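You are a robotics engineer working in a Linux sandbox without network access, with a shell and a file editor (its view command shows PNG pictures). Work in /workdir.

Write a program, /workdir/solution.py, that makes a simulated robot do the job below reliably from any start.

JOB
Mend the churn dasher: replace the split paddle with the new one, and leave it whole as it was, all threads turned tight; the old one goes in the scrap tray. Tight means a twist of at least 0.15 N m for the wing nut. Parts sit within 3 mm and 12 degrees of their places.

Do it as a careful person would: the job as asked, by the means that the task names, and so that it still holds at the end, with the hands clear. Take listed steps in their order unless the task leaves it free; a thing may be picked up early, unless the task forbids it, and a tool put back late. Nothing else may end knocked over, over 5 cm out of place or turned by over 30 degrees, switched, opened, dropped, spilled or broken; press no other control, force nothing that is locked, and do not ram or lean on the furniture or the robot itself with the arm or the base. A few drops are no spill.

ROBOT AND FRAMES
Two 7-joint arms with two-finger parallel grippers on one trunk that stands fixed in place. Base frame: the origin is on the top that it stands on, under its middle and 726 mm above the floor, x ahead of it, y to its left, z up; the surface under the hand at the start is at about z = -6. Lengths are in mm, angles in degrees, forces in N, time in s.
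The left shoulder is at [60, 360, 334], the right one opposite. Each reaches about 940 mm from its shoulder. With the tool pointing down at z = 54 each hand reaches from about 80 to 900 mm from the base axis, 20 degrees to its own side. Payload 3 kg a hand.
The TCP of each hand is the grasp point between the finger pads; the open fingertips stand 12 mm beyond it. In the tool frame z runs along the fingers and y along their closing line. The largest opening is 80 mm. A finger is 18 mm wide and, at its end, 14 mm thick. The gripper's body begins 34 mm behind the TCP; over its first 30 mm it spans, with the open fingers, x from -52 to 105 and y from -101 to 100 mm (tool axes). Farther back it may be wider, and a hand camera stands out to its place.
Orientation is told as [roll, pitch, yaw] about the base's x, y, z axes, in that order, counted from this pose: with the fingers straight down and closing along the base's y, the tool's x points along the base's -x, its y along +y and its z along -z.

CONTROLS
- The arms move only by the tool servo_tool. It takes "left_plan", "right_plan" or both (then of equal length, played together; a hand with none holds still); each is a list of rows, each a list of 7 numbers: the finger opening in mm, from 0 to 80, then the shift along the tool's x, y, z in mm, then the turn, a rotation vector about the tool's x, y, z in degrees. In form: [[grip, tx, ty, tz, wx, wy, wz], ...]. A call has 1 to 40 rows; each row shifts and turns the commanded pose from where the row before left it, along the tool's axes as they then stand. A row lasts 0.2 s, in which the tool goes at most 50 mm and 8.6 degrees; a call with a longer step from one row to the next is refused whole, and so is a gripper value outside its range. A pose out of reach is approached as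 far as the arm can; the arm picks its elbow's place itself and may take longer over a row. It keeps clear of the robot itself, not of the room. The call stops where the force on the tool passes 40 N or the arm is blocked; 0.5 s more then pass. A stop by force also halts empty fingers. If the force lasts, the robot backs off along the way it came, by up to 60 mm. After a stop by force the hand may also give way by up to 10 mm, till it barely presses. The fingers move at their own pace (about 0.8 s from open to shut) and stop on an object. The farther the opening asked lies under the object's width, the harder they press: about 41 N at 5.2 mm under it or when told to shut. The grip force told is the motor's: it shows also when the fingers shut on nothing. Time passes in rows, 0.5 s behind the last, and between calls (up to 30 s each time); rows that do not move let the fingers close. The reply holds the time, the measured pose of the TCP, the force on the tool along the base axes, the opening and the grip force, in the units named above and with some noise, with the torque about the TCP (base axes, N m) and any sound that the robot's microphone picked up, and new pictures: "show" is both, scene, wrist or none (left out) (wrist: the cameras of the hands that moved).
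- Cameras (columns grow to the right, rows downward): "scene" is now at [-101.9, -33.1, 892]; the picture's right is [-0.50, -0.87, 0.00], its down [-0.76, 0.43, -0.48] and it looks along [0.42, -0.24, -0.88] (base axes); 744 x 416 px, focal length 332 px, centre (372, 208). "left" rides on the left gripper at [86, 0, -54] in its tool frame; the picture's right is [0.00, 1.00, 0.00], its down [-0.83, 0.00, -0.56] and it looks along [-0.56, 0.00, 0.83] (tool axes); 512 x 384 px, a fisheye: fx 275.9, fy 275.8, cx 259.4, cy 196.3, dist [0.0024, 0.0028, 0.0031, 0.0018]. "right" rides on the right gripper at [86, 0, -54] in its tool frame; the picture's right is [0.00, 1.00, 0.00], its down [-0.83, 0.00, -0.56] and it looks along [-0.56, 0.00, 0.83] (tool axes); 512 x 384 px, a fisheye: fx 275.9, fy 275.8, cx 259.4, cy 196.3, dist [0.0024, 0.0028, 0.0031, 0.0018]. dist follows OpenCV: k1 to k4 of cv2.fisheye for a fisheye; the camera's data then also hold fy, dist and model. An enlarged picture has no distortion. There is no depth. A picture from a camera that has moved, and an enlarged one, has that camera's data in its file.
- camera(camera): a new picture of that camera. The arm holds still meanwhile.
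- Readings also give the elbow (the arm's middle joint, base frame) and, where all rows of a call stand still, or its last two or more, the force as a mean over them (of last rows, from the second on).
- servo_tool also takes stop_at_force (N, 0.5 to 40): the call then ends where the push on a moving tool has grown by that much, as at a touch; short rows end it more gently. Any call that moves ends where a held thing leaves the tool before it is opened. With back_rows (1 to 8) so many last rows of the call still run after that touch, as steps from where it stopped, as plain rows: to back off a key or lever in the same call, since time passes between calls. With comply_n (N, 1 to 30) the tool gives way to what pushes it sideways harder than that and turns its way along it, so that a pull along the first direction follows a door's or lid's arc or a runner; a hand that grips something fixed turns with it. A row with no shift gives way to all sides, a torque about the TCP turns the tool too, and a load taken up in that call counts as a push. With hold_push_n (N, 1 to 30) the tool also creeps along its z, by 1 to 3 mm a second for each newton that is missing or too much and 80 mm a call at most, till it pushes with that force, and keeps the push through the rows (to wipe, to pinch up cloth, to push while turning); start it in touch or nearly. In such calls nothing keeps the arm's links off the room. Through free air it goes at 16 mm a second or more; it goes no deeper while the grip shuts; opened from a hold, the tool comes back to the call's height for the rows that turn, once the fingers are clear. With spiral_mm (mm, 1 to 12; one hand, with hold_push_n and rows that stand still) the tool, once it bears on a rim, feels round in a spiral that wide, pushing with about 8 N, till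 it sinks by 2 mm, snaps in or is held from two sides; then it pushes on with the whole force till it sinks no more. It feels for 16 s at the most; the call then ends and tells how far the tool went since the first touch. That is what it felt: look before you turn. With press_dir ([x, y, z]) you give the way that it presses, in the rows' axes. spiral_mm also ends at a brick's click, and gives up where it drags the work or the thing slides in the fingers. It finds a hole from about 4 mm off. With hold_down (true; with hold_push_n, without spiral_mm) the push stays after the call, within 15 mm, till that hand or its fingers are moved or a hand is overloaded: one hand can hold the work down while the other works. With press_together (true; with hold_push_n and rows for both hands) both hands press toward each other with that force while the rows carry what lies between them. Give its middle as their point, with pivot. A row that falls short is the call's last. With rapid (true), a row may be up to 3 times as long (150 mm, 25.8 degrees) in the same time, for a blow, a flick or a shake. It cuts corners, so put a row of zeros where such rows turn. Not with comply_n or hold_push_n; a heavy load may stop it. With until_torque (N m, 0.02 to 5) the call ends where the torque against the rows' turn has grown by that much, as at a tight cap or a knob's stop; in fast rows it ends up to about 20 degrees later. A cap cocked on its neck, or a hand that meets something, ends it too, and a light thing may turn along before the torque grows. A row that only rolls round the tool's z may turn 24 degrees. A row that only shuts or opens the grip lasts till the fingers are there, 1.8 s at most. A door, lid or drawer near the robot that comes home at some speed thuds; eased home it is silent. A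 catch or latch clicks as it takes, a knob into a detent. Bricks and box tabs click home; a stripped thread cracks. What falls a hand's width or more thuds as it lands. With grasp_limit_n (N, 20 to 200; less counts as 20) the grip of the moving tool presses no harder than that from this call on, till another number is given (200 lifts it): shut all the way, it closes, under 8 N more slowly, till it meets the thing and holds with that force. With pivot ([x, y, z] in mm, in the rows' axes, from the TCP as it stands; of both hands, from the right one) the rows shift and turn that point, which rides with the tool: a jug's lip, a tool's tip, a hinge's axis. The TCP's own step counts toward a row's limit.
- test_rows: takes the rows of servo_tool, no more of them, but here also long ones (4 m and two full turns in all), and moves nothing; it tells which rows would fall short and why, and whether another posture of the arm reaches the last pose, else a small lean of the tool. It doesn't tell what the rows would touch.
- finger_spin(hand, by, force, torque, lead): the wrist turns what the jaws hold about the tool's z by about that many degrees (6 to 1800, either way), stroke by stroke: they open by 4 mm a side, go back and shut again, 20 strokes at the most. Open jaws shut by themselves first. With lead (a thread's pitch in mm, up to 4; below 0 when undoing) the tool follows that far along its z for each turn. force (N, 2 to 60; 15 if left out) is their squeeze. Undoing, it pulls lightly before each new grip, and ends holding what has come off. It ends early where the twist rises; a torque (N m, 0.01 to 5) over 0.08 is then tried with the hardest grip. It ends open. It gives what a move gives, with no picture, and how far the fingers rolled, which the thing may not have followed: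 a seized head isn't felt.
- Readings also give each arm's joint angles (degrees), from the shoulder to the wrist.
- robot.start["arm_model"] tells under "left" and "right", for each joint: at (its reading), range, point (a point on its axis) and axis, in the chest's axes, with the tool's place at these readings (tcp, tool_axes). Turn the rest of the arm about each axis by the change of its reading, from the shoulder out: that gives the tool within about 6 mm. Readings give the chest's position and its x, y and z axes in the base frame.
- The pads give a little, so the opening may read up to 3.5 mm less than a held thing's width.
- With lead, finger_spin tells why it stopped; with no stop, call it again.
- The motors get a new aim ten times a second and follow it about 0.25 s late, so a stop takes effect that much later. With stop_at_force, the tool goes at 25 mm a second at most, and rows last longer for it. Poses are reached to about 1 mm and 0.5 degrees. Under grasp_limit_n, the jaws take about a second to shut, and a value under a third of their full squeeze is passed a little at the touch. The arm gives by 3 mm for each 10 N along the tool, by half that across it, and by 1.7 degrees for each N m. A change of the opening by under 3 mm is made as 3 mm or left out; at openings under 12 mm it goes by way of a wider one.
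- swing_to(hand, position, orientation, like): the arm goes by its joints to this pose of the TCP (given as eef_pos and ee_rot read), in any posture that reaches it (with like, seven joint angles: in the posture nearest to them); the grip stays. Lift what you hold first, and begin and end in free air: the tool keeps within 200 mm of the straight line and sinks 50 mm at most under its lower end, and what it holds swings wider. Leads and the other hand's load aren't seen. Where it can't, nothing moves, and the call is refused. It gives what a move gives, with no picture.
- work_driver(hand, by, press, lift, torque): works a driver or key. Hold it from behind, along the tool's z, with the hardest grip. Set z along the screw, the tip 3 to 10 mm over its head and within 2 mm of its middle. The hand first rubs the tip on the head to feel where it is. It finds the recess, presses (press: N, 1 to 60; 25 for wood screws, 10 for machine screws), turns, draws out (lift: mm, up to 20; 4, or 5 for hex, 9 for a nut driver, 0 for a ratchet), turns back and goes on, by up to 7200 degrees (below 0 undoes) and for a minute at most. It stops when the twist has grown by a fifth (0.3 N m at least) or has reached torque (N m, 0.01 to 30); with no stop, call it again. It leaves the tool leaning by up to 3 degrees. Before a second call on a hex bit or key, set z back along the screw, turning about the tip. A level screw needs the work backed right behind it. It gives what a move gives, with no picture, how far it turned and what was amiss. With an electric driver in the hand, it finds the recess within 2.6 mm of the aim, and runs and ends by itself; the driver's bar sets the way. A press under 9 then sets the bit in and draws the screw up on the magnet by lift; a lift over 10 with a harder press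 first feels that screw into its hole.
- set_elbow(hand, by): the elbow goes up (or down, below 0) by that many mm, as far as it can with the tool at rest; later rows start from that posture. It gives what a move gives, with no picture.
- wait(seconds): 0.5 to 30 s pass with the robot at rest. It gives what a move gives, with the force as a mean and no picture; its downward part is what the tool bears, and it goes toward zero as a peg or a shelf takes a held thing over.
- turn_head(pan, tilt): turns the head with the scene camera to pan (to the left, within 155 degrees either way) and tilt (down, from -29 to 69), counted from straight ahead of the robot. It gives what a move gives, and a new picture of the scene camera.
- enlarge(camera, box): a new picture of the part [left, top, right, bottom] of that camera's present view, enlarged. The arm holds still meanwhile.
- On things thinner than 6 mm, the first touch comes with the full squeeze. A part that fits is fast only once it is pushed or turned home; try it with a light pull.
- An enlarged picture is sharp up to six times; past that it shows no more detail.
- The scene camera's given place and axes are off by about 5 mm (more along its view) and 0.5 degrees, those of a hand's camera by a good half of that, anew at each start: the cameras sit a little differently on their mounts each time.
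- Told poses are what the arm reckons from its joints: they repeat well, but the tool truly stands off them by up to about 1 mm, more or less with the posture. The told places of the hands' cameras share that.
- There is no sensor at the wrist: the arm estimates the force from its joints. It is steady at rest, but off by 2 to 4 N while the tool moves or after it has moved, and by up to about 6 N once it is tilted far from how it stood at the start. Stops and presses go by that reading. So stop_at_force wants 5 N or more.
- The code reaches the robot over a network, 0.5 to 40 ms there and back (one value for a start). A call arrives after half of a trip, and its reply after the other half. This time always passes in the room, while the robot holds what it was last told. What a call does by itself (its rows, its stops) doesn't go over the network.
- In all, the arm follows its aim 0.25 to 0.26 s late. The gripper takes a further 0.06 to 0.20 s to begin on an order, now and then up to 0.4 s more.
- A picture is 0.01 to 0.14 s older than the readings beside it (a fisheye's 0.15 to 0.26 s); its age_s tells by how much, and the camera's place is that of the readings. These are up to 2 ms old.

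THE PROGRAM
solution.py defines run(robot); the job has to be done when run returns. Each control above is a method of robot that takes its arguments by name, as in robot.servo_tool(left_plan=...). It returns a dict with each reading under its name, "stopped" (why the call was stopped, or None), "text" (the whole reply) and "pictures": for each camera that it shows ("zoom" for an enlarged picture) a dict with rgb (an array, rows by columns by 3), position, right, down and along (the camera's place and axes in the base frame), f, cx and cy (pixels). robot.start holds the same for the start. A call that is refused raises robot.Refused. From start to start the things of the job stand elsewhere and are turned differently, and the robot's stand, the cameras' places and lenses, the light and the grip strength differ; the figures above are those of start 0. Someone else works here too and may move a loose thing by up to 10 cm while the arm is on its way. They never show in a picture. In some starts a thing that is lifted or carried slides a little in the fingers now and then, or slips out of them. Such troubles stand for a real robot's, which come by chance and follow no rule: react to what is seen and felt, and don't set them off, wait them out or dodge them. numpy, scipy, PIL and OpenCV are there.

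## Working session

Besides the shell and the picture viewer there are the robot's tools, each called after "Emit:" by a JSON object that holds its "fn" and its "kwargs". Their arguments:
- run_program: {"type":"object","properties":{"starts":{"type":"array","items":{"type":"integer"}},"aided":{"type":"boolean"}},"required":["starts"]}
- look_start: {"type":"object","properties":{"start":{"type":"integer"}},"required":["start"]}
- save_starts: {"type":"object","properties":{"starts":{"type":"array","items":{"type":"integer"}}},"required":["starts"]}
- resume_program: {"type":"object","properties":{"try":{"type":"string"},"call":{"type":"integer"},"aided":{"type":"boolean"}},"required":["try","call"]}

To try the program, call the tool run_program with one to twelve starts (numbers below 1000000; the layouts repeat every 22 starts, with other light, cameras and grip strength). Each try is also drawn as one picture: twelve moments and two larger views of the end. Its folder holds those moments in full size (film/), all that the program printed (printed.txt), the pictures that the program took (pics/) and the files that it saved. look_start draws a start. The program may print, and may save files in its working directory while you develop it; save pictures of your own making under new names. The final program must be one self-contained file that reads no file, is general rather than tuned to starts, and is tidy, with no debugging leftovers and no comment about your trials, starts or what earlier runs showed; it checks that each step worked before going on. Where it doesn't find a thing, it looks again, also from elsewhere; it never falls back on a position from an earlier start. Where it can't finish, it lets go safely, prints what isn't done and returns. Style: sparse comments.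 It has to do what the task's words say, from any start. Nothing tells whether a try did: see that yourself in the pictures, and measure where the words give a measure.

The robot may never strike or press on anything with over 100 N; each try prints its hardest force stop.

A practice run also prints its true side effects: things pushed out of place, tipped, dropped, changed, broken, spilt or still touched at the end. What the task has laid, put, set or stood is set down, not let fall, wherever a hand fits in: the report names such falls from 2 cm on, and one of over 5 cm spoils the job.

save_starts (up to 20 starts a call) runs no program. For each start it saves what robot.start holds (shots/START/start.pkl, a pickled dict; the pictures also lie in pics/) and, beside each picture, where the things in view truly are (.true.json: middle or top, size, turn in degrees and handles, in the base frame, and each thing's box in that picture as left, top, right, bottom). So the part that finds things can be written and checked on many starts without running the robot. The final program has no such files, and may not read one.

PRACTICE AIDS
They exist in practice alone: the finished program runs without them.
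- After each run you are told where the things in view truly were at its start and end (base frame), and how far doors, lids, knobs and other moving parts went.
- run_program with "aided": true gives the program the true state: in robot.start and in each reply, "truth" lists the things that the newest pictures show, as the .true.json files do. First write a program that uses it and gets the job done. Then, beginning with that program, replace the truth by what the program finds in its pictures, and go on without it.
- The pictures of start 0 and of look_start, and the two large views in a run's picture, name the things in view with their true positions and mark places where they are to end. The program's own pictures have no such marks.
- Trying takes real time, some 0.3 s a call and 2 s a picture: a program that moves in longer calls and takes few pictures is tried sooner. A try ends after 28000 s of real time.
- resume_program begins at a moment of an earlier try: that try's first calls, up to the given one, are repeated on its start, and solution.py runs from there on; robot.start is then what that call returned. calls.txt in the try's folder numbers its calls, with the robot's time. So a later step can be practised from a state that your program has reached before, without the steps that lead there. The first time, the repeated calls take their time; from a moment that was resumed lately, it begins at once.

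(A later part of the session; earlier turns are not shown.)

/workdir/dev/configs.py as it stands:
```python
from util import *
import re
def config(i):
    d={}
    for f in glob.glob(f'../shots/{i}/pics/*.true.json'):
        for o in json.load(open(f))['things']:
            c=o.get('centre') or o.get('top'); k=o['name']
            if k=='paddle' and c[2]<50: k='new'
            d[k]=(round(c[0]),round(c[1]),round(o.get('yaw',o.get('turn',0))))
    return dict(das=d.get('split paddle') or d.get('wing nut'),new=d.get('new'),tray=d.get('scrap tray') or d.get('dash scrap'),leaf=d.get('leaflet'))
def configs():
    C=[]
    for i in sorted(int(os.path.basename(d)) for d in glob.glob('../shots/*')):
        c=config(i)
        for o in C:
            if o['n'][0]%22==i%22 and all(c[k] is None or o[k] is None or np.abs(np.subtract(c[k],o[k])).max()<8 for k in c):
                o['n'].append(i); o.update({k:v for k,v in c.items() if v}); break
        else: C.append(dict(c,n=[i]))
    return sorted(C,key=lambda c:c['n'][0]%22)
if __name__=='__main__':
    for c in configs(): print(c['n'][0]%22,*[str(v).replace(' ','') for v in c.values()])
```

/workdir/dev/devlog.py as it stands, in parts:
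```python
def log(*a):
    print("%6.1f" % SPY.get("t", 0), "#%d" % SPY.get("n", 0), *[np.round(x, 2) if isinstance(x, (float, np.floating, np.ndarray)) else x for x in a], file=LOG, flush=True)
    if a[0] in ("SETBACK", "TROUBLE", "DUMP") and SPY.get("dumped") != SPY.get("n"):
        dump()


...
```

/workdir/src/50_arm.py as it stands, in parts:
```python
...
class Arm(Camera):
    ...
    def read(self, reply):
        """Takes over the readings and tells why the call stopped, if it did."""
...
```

```bash
cd /workdir && ls runs | tail -30; python3 - <<'E'
import re,glob,numpy as np
S=[]
for f in sorted(glob.glob('runs/05[2-7]_*/log.txt')+glob.glob('runs/048_*/log.txt')):
    L=open(f).read().splitlines()
    for i,l in enumerate(L):
        m=re.search(r'swing (\w+) \[(.*?)\] ([\d.]+) ([\d.]+) \[(.*?)\]',l)
        if m:
            last = i+1>=len(L) or ' swing '+m[1] not in L[i+1]
            S.append((float(m[4]),last,f,l))
a=np.array([s[0] for s in S]); last=np.array([s[1] for s in S])
print(len(a),np.percentile(a,[50,90,99]), np.percentile(a[last],[50,90,99]))
for s in S:
    if s[0]>15: print(s[1],s[2][5:18],s[3][:200])
E
```

```text
048_start13
048_start15
048_start17
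048_start20
048_start6
049_start17
050_start12
051_start12
052_start107
052_start122
052_start140
052_start160
052_start162
052_start17
052_start21
052_start28
052_start6
052_start8
053_start140
054_start140
055_start140
056_start140
057_start107
057_start122
057_start129
057_start136
057_start140
057_start162
057_start164
057_start21
1957 [ 3.14   10.726  46.9764] [ 3.14   10.247  28.8755]
False 048_start110/  180.0 #96 swing left [  5.35 -54.39  79.94 154.73  65.27  64.4  -49.37] 31.89 193.6 [ 25.4 -22.5  59.1 158.6  34.7  39.8 -28.7]
True 048_start110/  181.5 #97 swing left [  6.84 -50.99  79.53 159.45  65.26  58.27 -52.85] 3.69 21.83 [  7.9 -47.3  78.4 159.7  62.6  55.3 -51.3]
True 048_start110/  193.2 #100 swing left [-11.72 -79.48  99.96 160.3   95.81  76.75 -77.  ] 40.68 230.92 [-20.9 -38.8 102.2 160.8  78.4  38.7 -75.3]
False 048_start110/  217.7 #114 swing left [-22.85 -18.78  90.24 148.87  63.21  62.72 -38.36] 2.88 15.99 [-23.1 -15.9  90.6 149.   61.   60.5 -37.2]
False 048_start110/  218.7 #115 swing left [-13.46 -17.9   84.65 144.62  56.94  67.21 -39.92] 2.9 16.08 [-12.2 -15.   83.7 144.9  54.6  64.8 -38.4]
True 048_start110/  231.8 #124 swing right [ 68.73  -2.81  -2.21 141.9   11.72  84.76  11.  ] 13.23 17.29 [ 55.5  -2.9  11.  142.   12.2  84.8  10.5]
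False 048_start110/  299.9 #180 swing right [-23.85  34.56  77.06 149.53 -78.35 117.87  11.08] 3.56 20.32 [-22.1  31.   75.3 149.5 -76.9 114.7  10.6]
False 048_start110/  335.2 #205 swing right [  0.08  65.37  91.37 136.99 -59.57 109.07   8.05] 3.87 20.74 [  0.   61.5  90.7 137.4 -58.  106.1   6.5]
True 048_start110/  336.6 #206 swing right [-10.66  80.03 111.05 155.05 -63.86 114.39   7.  ] 3.03 19.03 [-12.1  77.  111.5 155.5 -62.9 111.6   5.9]
False 048_start110/  356.3 #218 swing right [-26.71  70.52 108.81 148.28 -57.07 109.36   5.32] 2.62 15.73 [-27.9  67.9 109.  148.5 -56.  107.2   4.2]
True 048_start110/  358.5 #219 swing right [-69.1   47.98  63.85 121.26 -40.76  70.63  35.  ] 3.06 17.58 [-66.9  45.   61.3 121.5 -37.7  68.9  33. ]
False 048_start110/  428.5 #266 swing right [ 44.91   2.52   4.48  82.38 -12.08  90.74  -7.99] 12.52 15.7 [ 32.9   2.5  17.   82.4 -12.8  90.8  -7.4]
False 048_start110/  470.3 #298 swing right [ 32.22   0.55  -4.99 149.33  -6.72  72.04  -4.28] 14.71 19.16 [ 46.9   0.7 -19.7 149.3  -6.5  72.   -4.6]
False 048_start110/  580.3 #380 swing left [-14.48 -36.7   82.43 161.09  69.45  49.24   5.54] 2.9 17.24 [-13.6 -33.8  81.2 161.3  67.2  47.    6.6]
True 048_start110/  595.6 #386 swing left [-37.65   6.91 116.25 143.55  -9.68  39.92  11.  ] 44.15 95.28 [  6.5 -10.9  73.5 143.1  16.1  41.2  -7.3]
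False 048_start112/  229.5 #134 swing left [ 62.55  -3.03   0.78  65.54 -17.01  86.03 -12.06] 14.15 18.47 [ 48.4  -3.2  13.8  65.9 -15.6  85.6 -12.6]
False 048_start112/  366.9 #221 swing right [-13.03   1.76  37.06 147.43 125.3  -21.97 -44.04] 18.03 23.5 [  5.    1.5  19.4 147.7 124.5 -21.4 -42.7]
False 048_start12/l  313.8 #190 swing right [-34.71  59.29  85.51 150.43 -63.11  73.36  -7.15] 2.69 15.12 [-34.5  56.6  85.4 150.7 -61.7  71.2  -8.1]
True 048_start12/l  315.8 #191 swing right [-43.46  71.41  83.42 158.65 -59.15  97.37  47.  ] 3.71 21.34 [-43.1  67.7  83.6 158.8 -57.5  94.5  45.3]
True 048_start120/   63.8 #30 swing left [ 61.88 -77.09 -73.28 159.7  -69.96  83.55  -1.  ] 4.59 28.01 [ 60.1 -72.5 -72.5 160.2 -67.8  79.1  -2.5]
False 048_start120/  177.3 #100 swing left [ 67.22 -57.94 -75.85 153.   -60.16  68.34  84.05] 3.14 18.2 [ 66.4 -54.8 -75.3 153.1 -58.1  65.9  82.5]
False 048_start120/  194.7 #111 swing left [ 96.65 -49.69 -92.75 129.14 -45.29  93.95  40.09] 3.09 16.48 [ 96.4 -46.6 -93.4 129.7 -43.5  91.7  38.3]
True 048_start120/  195.8 #112 swing left [ 96.54 -51.5  -91.33 127.76 -40.91 108.33  23.  ] 3.5 18.63 [ 96.5 -48.  -92.1 128.1 -39.4 106.3  20.9]
False 048_start13/l  302.6 #191 swing right [-28.59  43.25  69.89 140.78 -54.48  94.49   4.57] 2.85 16.63 [-27.   40.4  68.4 141.1 -52.9  92.3   3.5]
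True 048_start13/l  304.4 #192 swing right [-63.68  52.07  86.11 159.45 -72.52  93.19   7.  ] 2.97 16.94 [-63.4  49.1  86.1 159.7 -71.5  90.6   6.5]
True 048_start13/l  337.4 #219 swing right [ 19.79  57.35  77.11  96.69 -42.91 112.75  23.  ] 3.15 15.49 [ 20.8  54.2  74.4  97.1 -40.7 110.8  21. ]
False 048_start13/l  548.9 #386 swing right [ 70.56  -0.94   0.7  136.96   0.46  43.87 -26.72] 22.76 29.59 [ 47.8  -1.2  23.4 137.1   0.9  43.7 -27. ]
True 048_start13/l  550.4 #387 swing right [ 77.52   1.22  -6.3  138.     0.2   40.79 -49.  ] 29.92 38.73 [ 47.6   1.3  23.6 137.9  -0.5  40.8 -48.3]
True 048_start17/l  417.6 #273 swing left [130.95  -2.77 -48.75 136.52  -2.93  45.35 -45.  ] 12.65 16.4 [118.4  -2.3 -36.1 136.6  -2.   45.4 -45.4]
True 048_start20/l  311.0 #191 swing right [-112.35   73.86   79.76  159.24  -67.56   65.18   99.  ] 4.06 23.56 [-111.7   69.8   79.9  159.6  -65.1   61.7   97.6]
False 048_start20/l  328.6 #204 swing right [-49.69  65.93  81.61 151.4  -68.59  89.49  41.27] 3.63 20.57 [-49.2  62.3  81.4 151.7 -66.9  86.4  40. ]
True 048_start20/l  330.3 #205 swing right [-18.13  64.3   82.41 148.25 -71.28 103.08  15.  ] 4.1 22.92 [-17.5  60.2  81.9 148.5 -69.5  99.8  14. ]
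False 048_start20/l  345.3 #217 swing right [  6.88  58.51  84.58 105.13 -48.6  114.85  11.54] 4.01 19.81 [  7.3  54.5  82.2 105.6 -46.1 112.3   9.6]
False 048_start20/l  373.4 #235 swing right [-37.17  45.05  73.45 107.72 -18.48  94.28  38.27] 2.95 15.6 [-35.8  42.1  71.1 107.9 -16.   93.4  36.1]
False 048_start20/l  390.7 #249 swing right [-70.51  42.32  76.97 122.18  -9.12  81.64  53.19] 2.92 15.84 [-69.5  39.4  75.5 122.3  -6.7  81.2  51.3]
True 052_start107/  317.4 #189 swing right [ 13.79  23.98  52.6  120.62  87.78   8.44  16.29] 43.19 174.81 [ -2.6  57.7  82.4 108.2 106.6 -23.6 -26.9]
False 052_start107/  327.2 #192 swing right [ -6.81  40.73  70.3  122.64  65.57   5.4  -20.86] 4.83 15.49 [ -4.9  38.   67.8 121.9  70.4   7.9 -23.9]
False 052_start122/   31.4 #15 swing right [ 49.73   0.77  -1.71  75.62   0.09  86.22 -24.3 ] 13.01 16.89 [ 36.8   0.8  11.3  75.5   0.1  86.3 -24.2]
False 052_start140/  118.3 #73 swing right [ -5.93  34.65  47.55  19.31 -88.49 115.32  -9.47] 11.69 45.52 [-14.3  29.1  49.3  31.  -81.2 113.6  -4.6]
False 052_start140/  123.5 #75 swing right [ -60.36   13.36  -40.7    25.91 -101.92  111.97  -25.79] 26.5 18.34 [ -74.4   12.3  -14.2   25.2 -115.2  114.3  -26.9]
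False 052_start140/  126.3 #76 swing right [ -83.38    5.48  -85.7    23.37 -112.28  111.16  -36.39] 39.3 28.9 [-105.6    1.7  -46.4   24.  -129.9  114.1  -37.6]
False 052_start140/  130.5 #78 swing right [-131.71   -0.42 -101.41   24.48 -128.8   100.58  -51.27] 22.31 20.24 [-136.2   -4.9  -79.1   25.1 -147.1  103.3  -53.6]
False 052_start162/  102.2 #64 swing right [-25.75  16.37  41.14  32.07 -75.98 102.83  -8.95] 9.54 18.81 [-23.2  13.5  31.6  35.4 -68.6 100.3  -8.4]
False 052_start162/  104.1 #65 swing right [-65.05  -7.37  16.19  27.68 -76.11  99.18 -13.91] 18.85 24.56 [-46.2  -9.2   5.2  31.5 -83.7 100.5 -12.1]
False 052_start162/  107.5 #66 swing right [-77.68 -18.4   -2.24  27.67 -83.35 103.83 -16.63] 15.65 18.78 [-64.4 -18.8   0.7  28.3 -99.  107.4 -16.4]
False 052_start6/lo   61.8 #27 swing left [ 19.42 -67.58  44.35  59.78  -3.02 122.92 -92.87] 128.68 245.85 [ 148.1   16.6   32.9   51.6 -100.6  162.   -55.8]
False 052_start6/lo   73.9 #33 swing left [ -1.38 -81.23  74.83 114.38  48.04 100.74 -74.02] 4.33 22.38 [ -0.3 -76.9  76.6 114.7  45.1  98.1 -71.7]
False 052_start6/lo   75.9 #34 swing left [-12.4  -88.53  67.63 115.23  59.52 105.77 -75.96] 4.33 23.58 [-10.6 -84.2  69.6 115.6  56.8 102.3 -74.1]
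True 052_start6/lo   77.2 #35 swing left [  -8.7   -91.97   78.18  136.64   82.71   99.53 -101.  ] 5.27 28.55 [  -7.6  -86.7   79.4  137.    80.2   94.8 -100.4]
False 052_start6/lo  195.8 #113 swing left [-18.66 -83.65  51.97  55.71   7.04 141.76 -18.52] 21.13 73.32 [-11.4 -69.8  73.1  55.5  -6.3 141.8  -2.8]
False 052_start6/lo  602.4 #389 swing left [ 40.53 -77.08  11.82 126.06  81.53  60.46  27.64] 13.97 71.06 [ 54.5 -74.3  13.1 126.7  71.2  48.5  30.5]
True 052_start6/lo  629.6 #399 swing left [ -7.09 -84.2   79.9  136.88  78.65  92.61  15.  ] 4.5 24.31 [ -6.4 -79.7  80.7 137.   76.2  88.8  15.8]
True 052_start6/lo  655.2 #418 swing left [ -7.4  -86.17  79.48 136.83  79.69  94.35 -69.  ] 4.77 26.15 [ -6.3 -81.4  80.4 137.1  77.2  89.9 -68.2]
False 052_start6/lo  767.5 #489 swing left [  -8.62  -75.97   72.62  114.94   33.39   72.09 -117.46] 2.97 15.85 [  -7.7  -73.    73.5  115.1   30.6   70.9 -115.6]
False 052_start6/lo  770.6 #490 swing left [ 29.98 -64.6   67.54  74.28  -9.2   82.76 -80.14] 22.8 79.26 [ 34.7 -47.7  83.4  72.7 -32.   88.4 -68.8]
False 057_start107/  334.9 #202 swing right [ 14.13  23.98  52.3  120.26  88.83   8.21  15.27] 15.0 55.87 [  2.3  33.5  67.3 121.1  78.8  -1.4  18. ]
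True 057_start122/  292.1 #179 swing right [  -4.6    51.09   72.61  123.14 -121.     17.49 -109.  ] 2.69 15.08 [  -3.3   48.4   71.   122.6 -121.    15.5 -107.1]
False 057_start122/  346.6 #215 swing right [ -6.65  65.61  77.99 126.51 -59.16  79.17 -37.48] 3.01 16.0 [ -6.   62.6  76.8 126.8 -56.9  76.9 -38.8]
True 057_start129/  394.4 #255 swing right [102.59   1.84 -29.37 158.17 -34.11  38.71 -29.  ] 12.19 15.93 [ 90.4   1.7 -17.3 158.1 -34.5  39.  -28.9]
False 057_start136/  414.0 #280 swing left [ 21.57  -1.69  -9.41 136.35 -14.37  80.81 -20.07] 17.41 22.65 [  4.2  -1.5   8.  136.2 -14.2  80.9 -20.3]
True 057_start140/  351.7 #206 swing left [  3.71 -60.     0.    90.     0.   110.     0.  ] 103.51 348.26 [-99.8 -49.2 -12.2  81.7  60.1 147.3 -58.6]
False 057_start140/  398.2 #215 swing right [ -95.15   -2.95  -61.45   27.6   -90.25   85.68 -177.66] 13.85 18.08 [ -81.3   -4.9  -67.1   27.5  -98.2   87.5 -178. ]
True 057_start140/  439.3 #233 swing right [-151.    -35.21  -68.76   19.    -24.46   89.55 -139.2 ] 17.14 24.35 [-147.3  -37.4  -54.8   17.5  -41.6   91.3 -137.6]
False 057_start140/  520.8 #276 swing right [-137.13    0.57  -62.42   20.42  -92.98  125.74 -191.92] 38.52 84.39 [-124.5  -12.1  -34.8   34.1 -131.5  136.  -189.1]
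False 057_start140/  534.4 #280 swing right [-148.19  -38.68  -69.05   43.01  -85.41  109.33 -187.5 ] 29.39 51.45 [-139.1  -49.2  -47.4   43.6 -114.8  119.4 -188.9]
False 057_start140/  599.2 #312 swing right [  -8.91  -47.26  -59.25   98.27  -83.51   57.91 -172.62] 4.01 19.94 [ -12.1  -43.7  -60.    98.7  -79.5   54.3 -173. ]
False 057_start140/  604.8 #314 swing right [  79.66  -61.99  -82.92  132.02  -83.06   66.31 -178.21] 3.29 17.56 [  79.1  -58.7  -83.5  132.1  -81.    63.5 -178.7]
True 057_start140/  607.5 #315 swing right [ 123.94  -69.36  -94.75  148.89  -82.83   70.51 -181.  ] 3.06 16.99 [ 124.1  -66.3  -95.   149.   -81.3   67.8 -181.4]
True 057_start140/  626.2 #325 swing right [ 123.35  -71.2   -94.75  149.17  -84.08   71.57 -181.  ] 3.6 19.86 [ 123.5  -67.6  -95.1  149.3  -82.3   68.2 -181.4]
False 057_start140/  641.8 #337 swing right [ 104.58  -39.94  -58.63  128.91  -76.11   73.07 -180.31] 3.68 21.47 [ 100.9  -36.5  -57.   129.1  -73.3   69.7 -181.5]
False 057_start140/  734.2 #391 swing right [  -9.69   63.26   79.95  106.44  -70.87   73.91 -179.2 ] 3.16 15.87 [  -8.9   60.1   77.8  106.6  -68.2   71.5 -180. ]
False 057_start140/  971.5 #523 swing right [  -9.96   63.96   79.8   106.5   -71.42   73.85 -179.2 ] 3.06 15.57 [  -9.1   60.9   77.7  106.4  -68.8   71.7 -179.8]
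True 057_start140/ 1049.4 #563 swing right [ -54.5    62.46   83.    145.59  -79.16   63.69 -185.  ] 2.76 15.2 [ -54.1   59.7   82.5  145.6  -77.4   61.4 -185.5]
False 057_start140/ 1117.8 #602 swing right [  -7.78   59.02   78.66  106.14  -68.2    69.9  -157.15] 3.02 15.14 [  -6.9   56.    76.4  106.3  -65.7   67.6 -157.8]
False 057_start140/ 1171.2 #631 swing right [ -22.8    63.62   78.58  117.78  -72.19   70.87 -181.47] 2.82 15.02 [ -21.9   60.8   77.   117.8  -70.    68.7 -181.8]
False 057_start140/ 1403.4 #775 swing right [-12.38   2.49   1.36  80.09  -0.28  79.77   7.4 ] 17.96 22.4 [  4.8   2.8 -16.6  79.8   0.8  80.1   6.5]
True 057_start162/  331.4 #192 swing left [  3.23 -60.     0.    90.     0.   110.     0.  ] 103.13 346.99 [-99.9 -49.1 -12.2  81.5  60.1 147.2 -58. ]
False 057_start162/  376.0 #200 swing right [ -54.39   -3.13  -14.59   36.38  -68.41   61.08 -143.23] 13.49 17.62 [ -40.9   -2.8  -26.8   35.3  -69.5   61.7 -143.6]
False 057_start162/  378.3 #201 swing right [ -90.92  -12.4   -35.31   28.46  -85.95   46.31 -165.14] 12.45 16.22 [ -78.5  -14.5  -34.9   28.5  -98.4   49.  -165.4]
False 057_start162/  538.0 #294 swing right [-151.    -42.32  -84.69   19.     38.18   95.97 -195.85] 60.58 100.65 [-146.9  -59.3  -27.3   33.8  -22.4   88.6 -186.1]
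False 057_start162/  625.5 #347 swing right [  9.6  -58.   -49.73 123.07 -38.8  103.4   28.8 ] 3.0 18.88 [  6.6 -55.4 -49.2 123.5 -36.9 101.4  26.5]
False 057_start162/  651.0 #362 swing right [-10.8   -4.05  -7.5   85.9    0.85  90.75  -0.7 ] 12.1 15.81 [-22.9  -4.2   4.   86.2   1.7  90.5  -1.3]
False 057_start162/  705.4 #393 swing right [ -4.76  -2.81  12.03 121.06 -24.62  29.56   8.11] 13.56 17.71 [  8.8  -2.7  -1.3 121.  -25.9  29.9   8.8]
False 057_start162/  727.4 #398 swing right [-137.07  -33.03  -42.62   19.    -93.66   50.91 -194.28] 12.6 48.83 [-142.9  -39.8  -32.1   31.6 -103.4   52.7 -188.3]
True 057_start162/  967.3 #547 swing left [ -1.25 -60.     0.    90.     0.   110.     0.  ] 54.55 214.22 [-55.8 -56.7  -6.6  86.9  33.8 122.1 -34. ]
True 057_start162/ 1060.2 #600 swing left [ -1.25 -60.     0.    90.     0.   110.     0.  ] 98.35 337.41 [-99.6 -50.  -11.8  82.1  57.5 144.3 -56.1]
False 057_start162/ 1061.9 #601 swing right [43.28  0.27  0.11 80.34  1.   91.78  1.2 ] 13.18 17.21 [30.1  0.2 13.2 80.6  0.9 91.8  0.9]
False 057_start162/ 1102.2 #633 swing left [ 10.71 -55.05 -61.34 114.3  -35.99  94.53  10.03] 2.65 15.84 [  8.7 -52.4 -61.4 114.7 -33.8  92.8   8.2]
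False 057_start162/ 1124.8 #647 swing right [ 41.01 -78.39  48.44  86.51 -20.72 106.87  28.13] 75.16 298.74 [ 48.9  -8.1 123.6  78.5 -86.4 156.4  64. ]
False 057_start162/ 1171.8 #677 swing left [ -8.24 -51.52  77.85  24.87 -43.79  61.15 -56.26] 9.95 20.19 [ -7.  -54.4  67.9  28.2 -34.1  58.9 -57.1]
True 057_start162/ 1177.0 #680 swing left [  3.94 -53.72  96.81 123.17  40.1   70.78 -73.  ] 3.12 16.48 [  3.6 -50.6  97.9 123.6  37.7  69.1 -71.4]
False 057_start164/   62.0 #29 swing left [ 48.19 -55.46 -48.01 123.49 -45.47  91.36  -0.8 ] 3.39 20.0 [ 44.8 -52.8 -47.2 124.1 -43.   88.8  -2.9]
True 057_start164/   63.8 #30 swing left [ 61.24 -75.49 -72.47 159.88 -68.7   82.25  -1.  ] 4.79 29.6 [ 59.3 -70.7 -71.4 160.5 -66.5  77.7  -2.5]
False 057_start164/  647.0 #443 swing left [ 85.55  42.31 -84.85 125.82  46.14  86.52 -76.27] 4.01 21.12 [ 85.1  38.3 -83.4 126.2  43.3  84.1 -74. ]
False 057_start21/l  297.0 #194 swing right [116.44 -55.26 -27.95 123.81 -16.49  97.79  18.52] 5.34 25.65 [111.1 -53.  -26.1 124.1 -13.4  96.6  15.2]
False 057_start21/l  298.8 #195 swing right [141.52 -51.52 -55.2  155.27 -26.63  84.45  35.71] 4.42 31.4 [137.5 -47.1 -51.7 155.6 -23.   82.3  31.9]
True 057_start21/l  299.7 #196 swing right [147.65 -49.9  -58.4  158.52 -31.17  83.1   35.  ] 3.3 23.19 [144.8 -46.6 -55.7 158.8 -28.5  81.1  32.4]
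False 057_start21/l  366.2 #240 swing right [-36.12  84.67 136.32 111.35 -41.45 115.59  37.  ] 26.57 179.9 [-62.3  58.1 129.6 114.8 -20.6  98.7  13.8]
True 057_start21/l  395.5 #259 swing right [-44.1   65.76  77.46 149.39 -57.66  97.52  39.  ] 3.86 22.13 [-43.   61.9  76.8 149.5 -55.8  94.6  36.8]
True 057_start21/l  409.8 #272 swing right [-25.27  78.37  98.14 152.7  -35.15  99.09  71.  ] 2.97 17.75 [-25.9  75.4  98.8 153.  -33.7  97.5  69. ]
False 057_start21/l  432.2 #288 swing right [ -4.41  48.49  77.05 133.78 -27.47  97.84  57.66] 3.49 19.59 [ -3.3  45.   75.9 134.  -25.6  96.5  55.2]
False 057_start21/l  443.3 #292 swing right [ 63.83 -58.35   2.1  115.46 -10.46 103.31  44.84] 15.53 68.27 [ 48.3 -59.1   5.6 115.6  -2.5 102.1  35. ]
True 057_start21/l  537.9 #369 swing left [  6.69  61.04  91.74 127.88 -65.51  73.96 -21.  ] 3.04 15.84 [  6.7  58.   90.8 128.  -63.5  71.6 -21.7]
```

```bash
cd /workdir && grep -H -- "-60\.  *0\. \|-35\.  *0\. " runs/05[2-7]*/log.txt | cut -c6-170 | awk '{print}' | head -60; grep -n "swing_to" runs/057_start140/calls.txt | sed -n 1,3p | cut -c1-300; sed -n '205,208p' runs/057_start140/calls.txt | cut -c1-500
```

```text
052_start122/log.txt: 522.6 #324 swing left [ 24.47 -35.     0.    60.     0.   110.     0.  ] 2.17 6.25 [ 22.3 -35.4   0.   60.7   1.6 109.5  -1.1]
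052_start140/log.txt:  34.2 #13 swing left [-16.28 -35.     0.    60.     0.   110.     0.  ] 0.58 1.51 [-15.7 -35.    0.   59.9  -0.4 110.1   0.1]
052_start140/log.txt:  48.0 #23 swing left [ -1.3 -35.    0.   60.    0.  110.    0. ] 0.3 0.57 [ -1.3 -34.9   0.   59.8   0.1 110.3   0. ]
052_start140/log.txt: 158.7 #103 swing left [ -1.44 -35.     0.    60.     0.   110.     0.  ] 0.4 1.16 [ -1.2 -35.    0.   60.1  -0.4 109.8  -0.1]
052_start140/log.txt: 252.7 #180 swing left [ -1.41 -35.     0.    60.     0.   110.     0.  ] 0.5 2.73 [ -1.  -34.9  -0.1  59.5  -0.1 110.4   0.1]
052_start162/log.txt:  34.8 #13 swing left [-18.18 -35.     0.    60.     0.   110.     0.  ] 0.2 1.14 [-18.1 -35.1  -0.1  60.1   0.  110.    0.2]
052_start162/log.txt:  48.7 #23 swing left [ -1.64 -35.     0.    60.     0.   110.     0.  ] 0.1 0.52 [ -1.6 -35.    0.   60.   -0.1 110.1  -0.1]
052_start162/log.txt: 151.7 #103 swing left [ -1.6 -35.    0.   60.    0.  110.    0. ] 0.3 2.28 [ -1.6 -34.7   0.1  59.7   0.  110.2  -0.3]
052_start162/log.txt: 233.7 #176 swing left [ -1.62 -35.     0.    60.     0.   110.     0.  ] 0.2 1.47 [ -1.5 -34.9   0.   60.    0.1 109.9   0.2]
052_start21/log.txt:  44.5 #16 swing right [ 86.25 -35.     0.    60.     0.   110.     0.  ] 2.65 7.28 [ 83.6 -35.4   0.   60.6   2.1 109.6  -1. ]
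053_start140/log.txt:  45.0 #20 swing left [-16.3 -35.    0.   60.    0.  110.    0. ] 0.9 2.77 [-15.4 -35.   -0.2  59.9  -0.4 110.    0.5]
053_start140/log.txt:  57.5 #30 swing left [ -1.38 -35.     0.    60.     0.   110.     0.  ] 0.1 1.06 [ -1.4 -35.   -0.1  59.9   0.1 110.1  -0.1]
054_start140/log.txt:  33.3 #14 swing left [-16.27 -35.     0.    60.     0.   110.     0.  ] 0.47 1.63 [-15.8 -35.1  -0.1  60.   -0.3 110.    0.3]
054_start140/log.txt:  46.5 #24 swing left [ -1.31 -35.     0.    60.     0.   110.     0.  ] 0.2 0.8 [ -1.3 -35.    0.1  60.   -0.2 110.    0. ]
055_start140/log.txt:  35.8 #15 swing left [-16.31 -35.     0.    60.     0.   110.     0.  ] 0.51 1.57 [-15.8 -34.9  -0.1  59.8  -0.4 110.2   0. ]
055_start140/log.txt:  48.8 #25 swing left [ -1.29 -35.     0.    60.     0.   110.     0.  ] 0.2 0.84 [ -1.1 -34.9  -0.1  59.8  -0.1 110.2   0.1]
056_start140/log.txt:  32.2 #13 swing left [-16.28 -35.     0.    60.     0.   110.     0.  ] 0.78 2.06 [-15.5 -34.9   0.   59.8  -0.7 110.2   0.3]
056_start140/log.txt:  44.6 #23 swing left [ -1.34 -35.     0.    60.     0.   110.     0.  ] 0.2 0.77 [ -1.2 -34.9   0.   59.8   0.  110.2   0.2]
057_start140/log.txt:  55.3 #25 swing left [-16.26 -60.     0.    90.     0.   110.     0.  ] 0.3 1.92 [-16.4 -60.3   0.   90.3   0.  109.7   0. ]
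057_start140/log.txt:  68.2 #35 swing left [  3.71 -60.     0.    90.     0.   110.     0.  ] 0.3 1.13 [  3.6 -60.    0.1  90.   -0.1 109.9  -0.3]
057_start140/log.txt: 351.7 #206 swing left [  3.71 -60.     0.    90.     0.   110.     0.  ] 103.51 348.26 [-99.8 -49.2 -12.2  81.7  60.1 147.3 -58.6]
057_start140/log.txt: 389.7 #211 swing left [  3.71 -60.     0.    90.     0.   110.     0.  ] 0.2 1.12 [  3.6 -60.    0.1  90.   -0.2 110.   -0.1]
057_start162/log.txt:  33.2 #13 swing left [-18.18 -60.     0.    90.     0.   110.     0.  ] 0.5 2.15 [-17.7 -60.    0.   90.   -0.2 110.    0.5]
057_start162/log.txt:  45.7 #23 swing left [  3.23 -60.     0.    90.     0.   110.     0.  ] 0.1 1.2 [  3.2 -59.9   0.1  89.9  -0.1 110.1   0. ]
057_start162/log.txt: 331.4 #192 swing left [  3.23 -60.     0.    90.     0.   110.     0.  ] 103.13 346.99 [-99.9 -49.1 -12.2  81.5  60.1 147.2 -58. ]
057_start162/log.txt: 369.3 #197 swing left [  3.23 -60.     0.    90.     0.   110.     0.  ] 0.33 1.48 [  2.9 -60.    0.   89.9   0.1 110.   -0.1]
057_start162/log.txt: 967.3 #547 swing left [ -1.25 -60.     0.    90.     0.   110.     0.  ] 54.55 214.22 [-55.8 -56.7  -6.6  86.9  33.8 122.1 -34. ]
057_start162/log.txt: 976.0 #552 swing left [ -1.25 -60.     0.    90.     0.   110.     0.  ] 0.2 0.94 [ -1.4 -59.9   0.   89.8   0.2 110.2   0.1]
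057_start162/log.txt:1060.2 #600 swing left [ -1.25 -60.     0.    90.     0.   110.     0.  ] 98.35 337.41 [-99.6 -50.  -11.8  82.1  57.5 144.3 -56.1]
057_start162/log.txt:1071.0 #607 swing left [ -1.25 -60.     0.    90.     0.   110.     0.  ] 0.3 1.28 [ -1.3 -59.9   0.1  89.9  -0.3 110.2   0.1]
057_start162/log.txt:1117.7 #645 swing left [ -1.25 -60.     0.    90.     0.   110.     0.  ] 0.3 1.89 [ -1.  -60.    0.2  89.9  -0.3 110.   -0.1]
057_start162/log.txt:1190.6 #689 swing left [ -1.25 -60.     0.    90.     0.   110.     0.  ] 0.1 1.49 [ -1.3 -60.1   0.1  90.    0.  110.1   0. ]
057_start164/log.txt:  56.1 #24 swing right [ 66.73 -35.     0.    65.     0.   110.     0.  ] 2.73 7.31 [ 64.  -35.3   0.2  65.2   1.9 109.8  -1.3]
057_start21/log.txt:  44.3 #16 swing right [ 86.24 -60.     0.    90.     0.   110.     0.  ] 0.96 4.22 [ 87.2 -60.2   0.2  90.2  -0.8 109.8   0.8]
057_start21/log.txt: 445.1 #293 swing right [ 86.68 -60.     0.    90.     0.   110.     0.  ] 0.4 1.5 [ 87.  -60.1   0.1  90.1  -0.4 109.8   0.1]
1:1 1.9 s swing_to
2:2 3.9 s swing_to
3:3 6.0 s swing_to
205 347.4 s swing_to
206 351.7 s swing_to
207 354.5 s swing_to
208 386.2 s swing_to
```

```bash
cd /workdir && for p in "140 206" "140 211" "140 25" "162 192" "162 197" "162 547" "162 552" "162 600" "162 607" "162 645" "162 689"; do set -- $p; grep "swing left" runs/057_start$1/log.txt | grep -B1 "#$2 " | cut -c1-170; echo; done; cat dev/t48.py; sed -n 1,200p dev/sim2.py
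```

```text
 347.4 #205 swing left [ 17.31 -22.75  11.7  119.    19.35  81.7   11.75] 0.79 1.57 [ 18.1 -22.7  11.1 119.   18.9  81.6  12.1]
 351.7 #206 swing left [  3.71 -60.     0.    90.     0.   110.     0.  ] 103.51 348.26 [-99.8 -49.2 -12.2  81.7  60.1 147.3 -58.6]

 388.1 #210 swing left [-30.79 -56.4   -4.07  87.23  20.03 122.43 -19.53] 1.39 5.71 [-29.4 -56.6  -4.   87.5  19.5 122.2 -18.5]
 389.7 #211 swing left [  3.71 -60.     0.    90.     0.   110.     0.  ] 0.2 1.12 [  3.6 -60.    0.1  90.   -0.2 110.   -0.1]

  53.9 #24 swing left [  2.82 -37.45   0.6   69.95   0.4  110.05  -0.25] 0.45 1.96 [  3.2 -37.7   0.4  70.4   0.4 109.6  -0.3]
  55.3 #25 swing left [-16.26 -60.     0.    90.     0.   110.     0.  ] 0.3 1.92 [-16.4 -60.3   0.   90.3   0.  109.7   0. ]

 327.5 #191 swing left [ 14.75 -28.93   2.27  97.53   9.57  97.     9.17] 0.07 1.24 [ 14.8 -29.    2.3  97.5   9.5  97.    9.1]
 331.4 #192 swing left [  3.23 -60.     0.    90.     0.   110.     0.  ] 103.13 346.99 [-99.9 -49.1 -12.2  81.5  60.1 147.2 -58. ]

 367.7 #196 swing left [-31.15 -56.37  -4.07  87.17  20.03 122.4  -19.33] 1.55 6.49 [-29.6 -56.7  -3.9  87.6  19.1 121.8 -18.2]
 369.3 #197 swing left [  3.23 -60.     0.    90.     0.   110.     0.  ] 0.33 1.48 [  2.9 -60.    0.   89.9   0.1 110.   -0.1]

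 964.4 #546 swing left [ 20.98 -37.     7.35 118.65   6.9   87.55   9.5 ] 0.2 0.99 [ 20.8 -37.1   7.4 118.7   7.1  87.4   9.4]
 967.3 #547 swing left [ -1.25 -60.     0.    90.     0.   110.     0.  ] 54.55 214.22 [-55.8 -56.7  -6.6  86.9  33.8 122.1 -34. ]

 974.6 #551 swing left [-28.52 -58.35  -3.3   88.45  16.9  116.05 -17.  ] 1.32 5.28 [-27.2 -58.4  -3.1  88.4  16.1 115.8 -16.1]
 976.0 #552 swing left [ -1.25 -60.     0.    90.     0.   110.     0.  ] 0.2 0.94 [ -1.4 -59.9   0.   89.8   0.2 110.2   0.1]

1056.8 #599 swing left [ -4.87 -31.15  27.   111.75   3.85  88.7    5.5 ] 0.57 1.7 [ -4.3 -31.2  26.6 111.9   3.7  88.4   5.6]
1060.2 #600 swing left [ -1.25 -60.     0.    90.     0.   110.     0.  ] 98.35 337.41 [-99.6 -50.  -11.8  82.1  57.5 144.3 -56.1]

1069.2 #606 swing left [-34.03 -56.67  -3.93  87.37  19.17 121.43 -18.7 ] 2.47 9.76 [-36.5 -56.6  -4.2  87.4  20.6 122.  -20.3]
1071.0 #607 swing left [ -1.25 -60.     0.    90.     0.   110.     0.  ] 0.3 1.28 [ -1.3 -59.9   0.1  89.9  -0.3 110.2   0.1]

1116.0 #644 swing left [  4.8  -56.63 -31.   102.23 -17.3  101.6    4.6 ] 1.9 9.04 [  2.9 -55.8 -30.8 102.5 -16.2 101.    3.3]
1117.7 #645 swing left [ -1.25 -60.     0.    90.     0.   110.     0.  ] 0.3 1.89 [ -1.  -60.    0.2  89.9  -0.3 110.   -0.1]

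1188.6 #688 swing left [  4.13 -67.16   5.37  74.34  26.74  95.96  -8.21] 1.24 4.51 [  5.2 -67.2   6.   74.6  25.5  95.4  -7.7]
1190.6 #689 swing left [ -1.25 -60.     0.    90.     0.   110.     0.  ] 0.1 1.49 [ -1.3 -60.1   0.1  90.    0.  110.1   0. ]

from util import *
src(globals())
m=state(sys.argv[1],sys.argv[2],globals()); b=m.bench
for a in b.arms: print(a.name,a.q,a.T[:3,3],a.width,a.force,a.load and a.load.name, a.rest)
for t in b.things: print(t.name, None if t.pose is None else (t.pose[:3,3].round(1), t.pose[:3,2].round(2), round(heading(t.pose[:3,0]))))
# offline dry run of the planner on worlds built from the true places
from sim import *
import sim
from configs import configs
g=vars(sim)
DZ=float(os.environ.get('DZ',-5))
def world2(n):
    if n==28 or n in range(22,44) : return world0(sorted(glob.glob(f'../runs/*_start{n}/survey.pkl'))[-1][:-11])
    c=[c for c in configs() if n in c['n']][0]
    m=n%22+22
    if m==28: m=22
    b=world0(sorted(glob.glob(f'../runs/*_start{m}/survey.pkl'))[-1][:-11])
    S=frame((*c['das'][:2],DZ),turn(Z,c['das'][2])); old=b.stand.pose.copy()
    if abs(wrap(heading(old[:3,0])-c['das'][2]))>90: S=S@frame(R=turn(Z,180))
    M=S@inverse(old)
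    b.put_dasher(S)
    b.new.pose=frame((*c['new'][:2],DZ),turn(Z,c['new'][2])); b.tray.pose=frame((*c['tray'][:2],DZ),turn(Z,c['tray'][2]))
    b.leaflets=[M@T for T in b.leaflets]
    if n%22==6: b.leaflets=[frame((*c['leaf'][:2],0),turn(Z,c['leaf'][2]))]
    b.walls=placed(M,b.walls); b.spots[:,:2]=apply(M,b.spots*(1,1,0))[:,:2]
    b.choose_rests()
    for a in b.arms: a.q=a.rest.copy()
    return b
world0=sim.world
if __name__=='__main__':
    sim.world=lambda d: world2(int(d[5:]))
    for n in sys.argv[1:]:
        try: dry('start'+n)
        except Exception as e: print(n,'EXC',repr(e))
```

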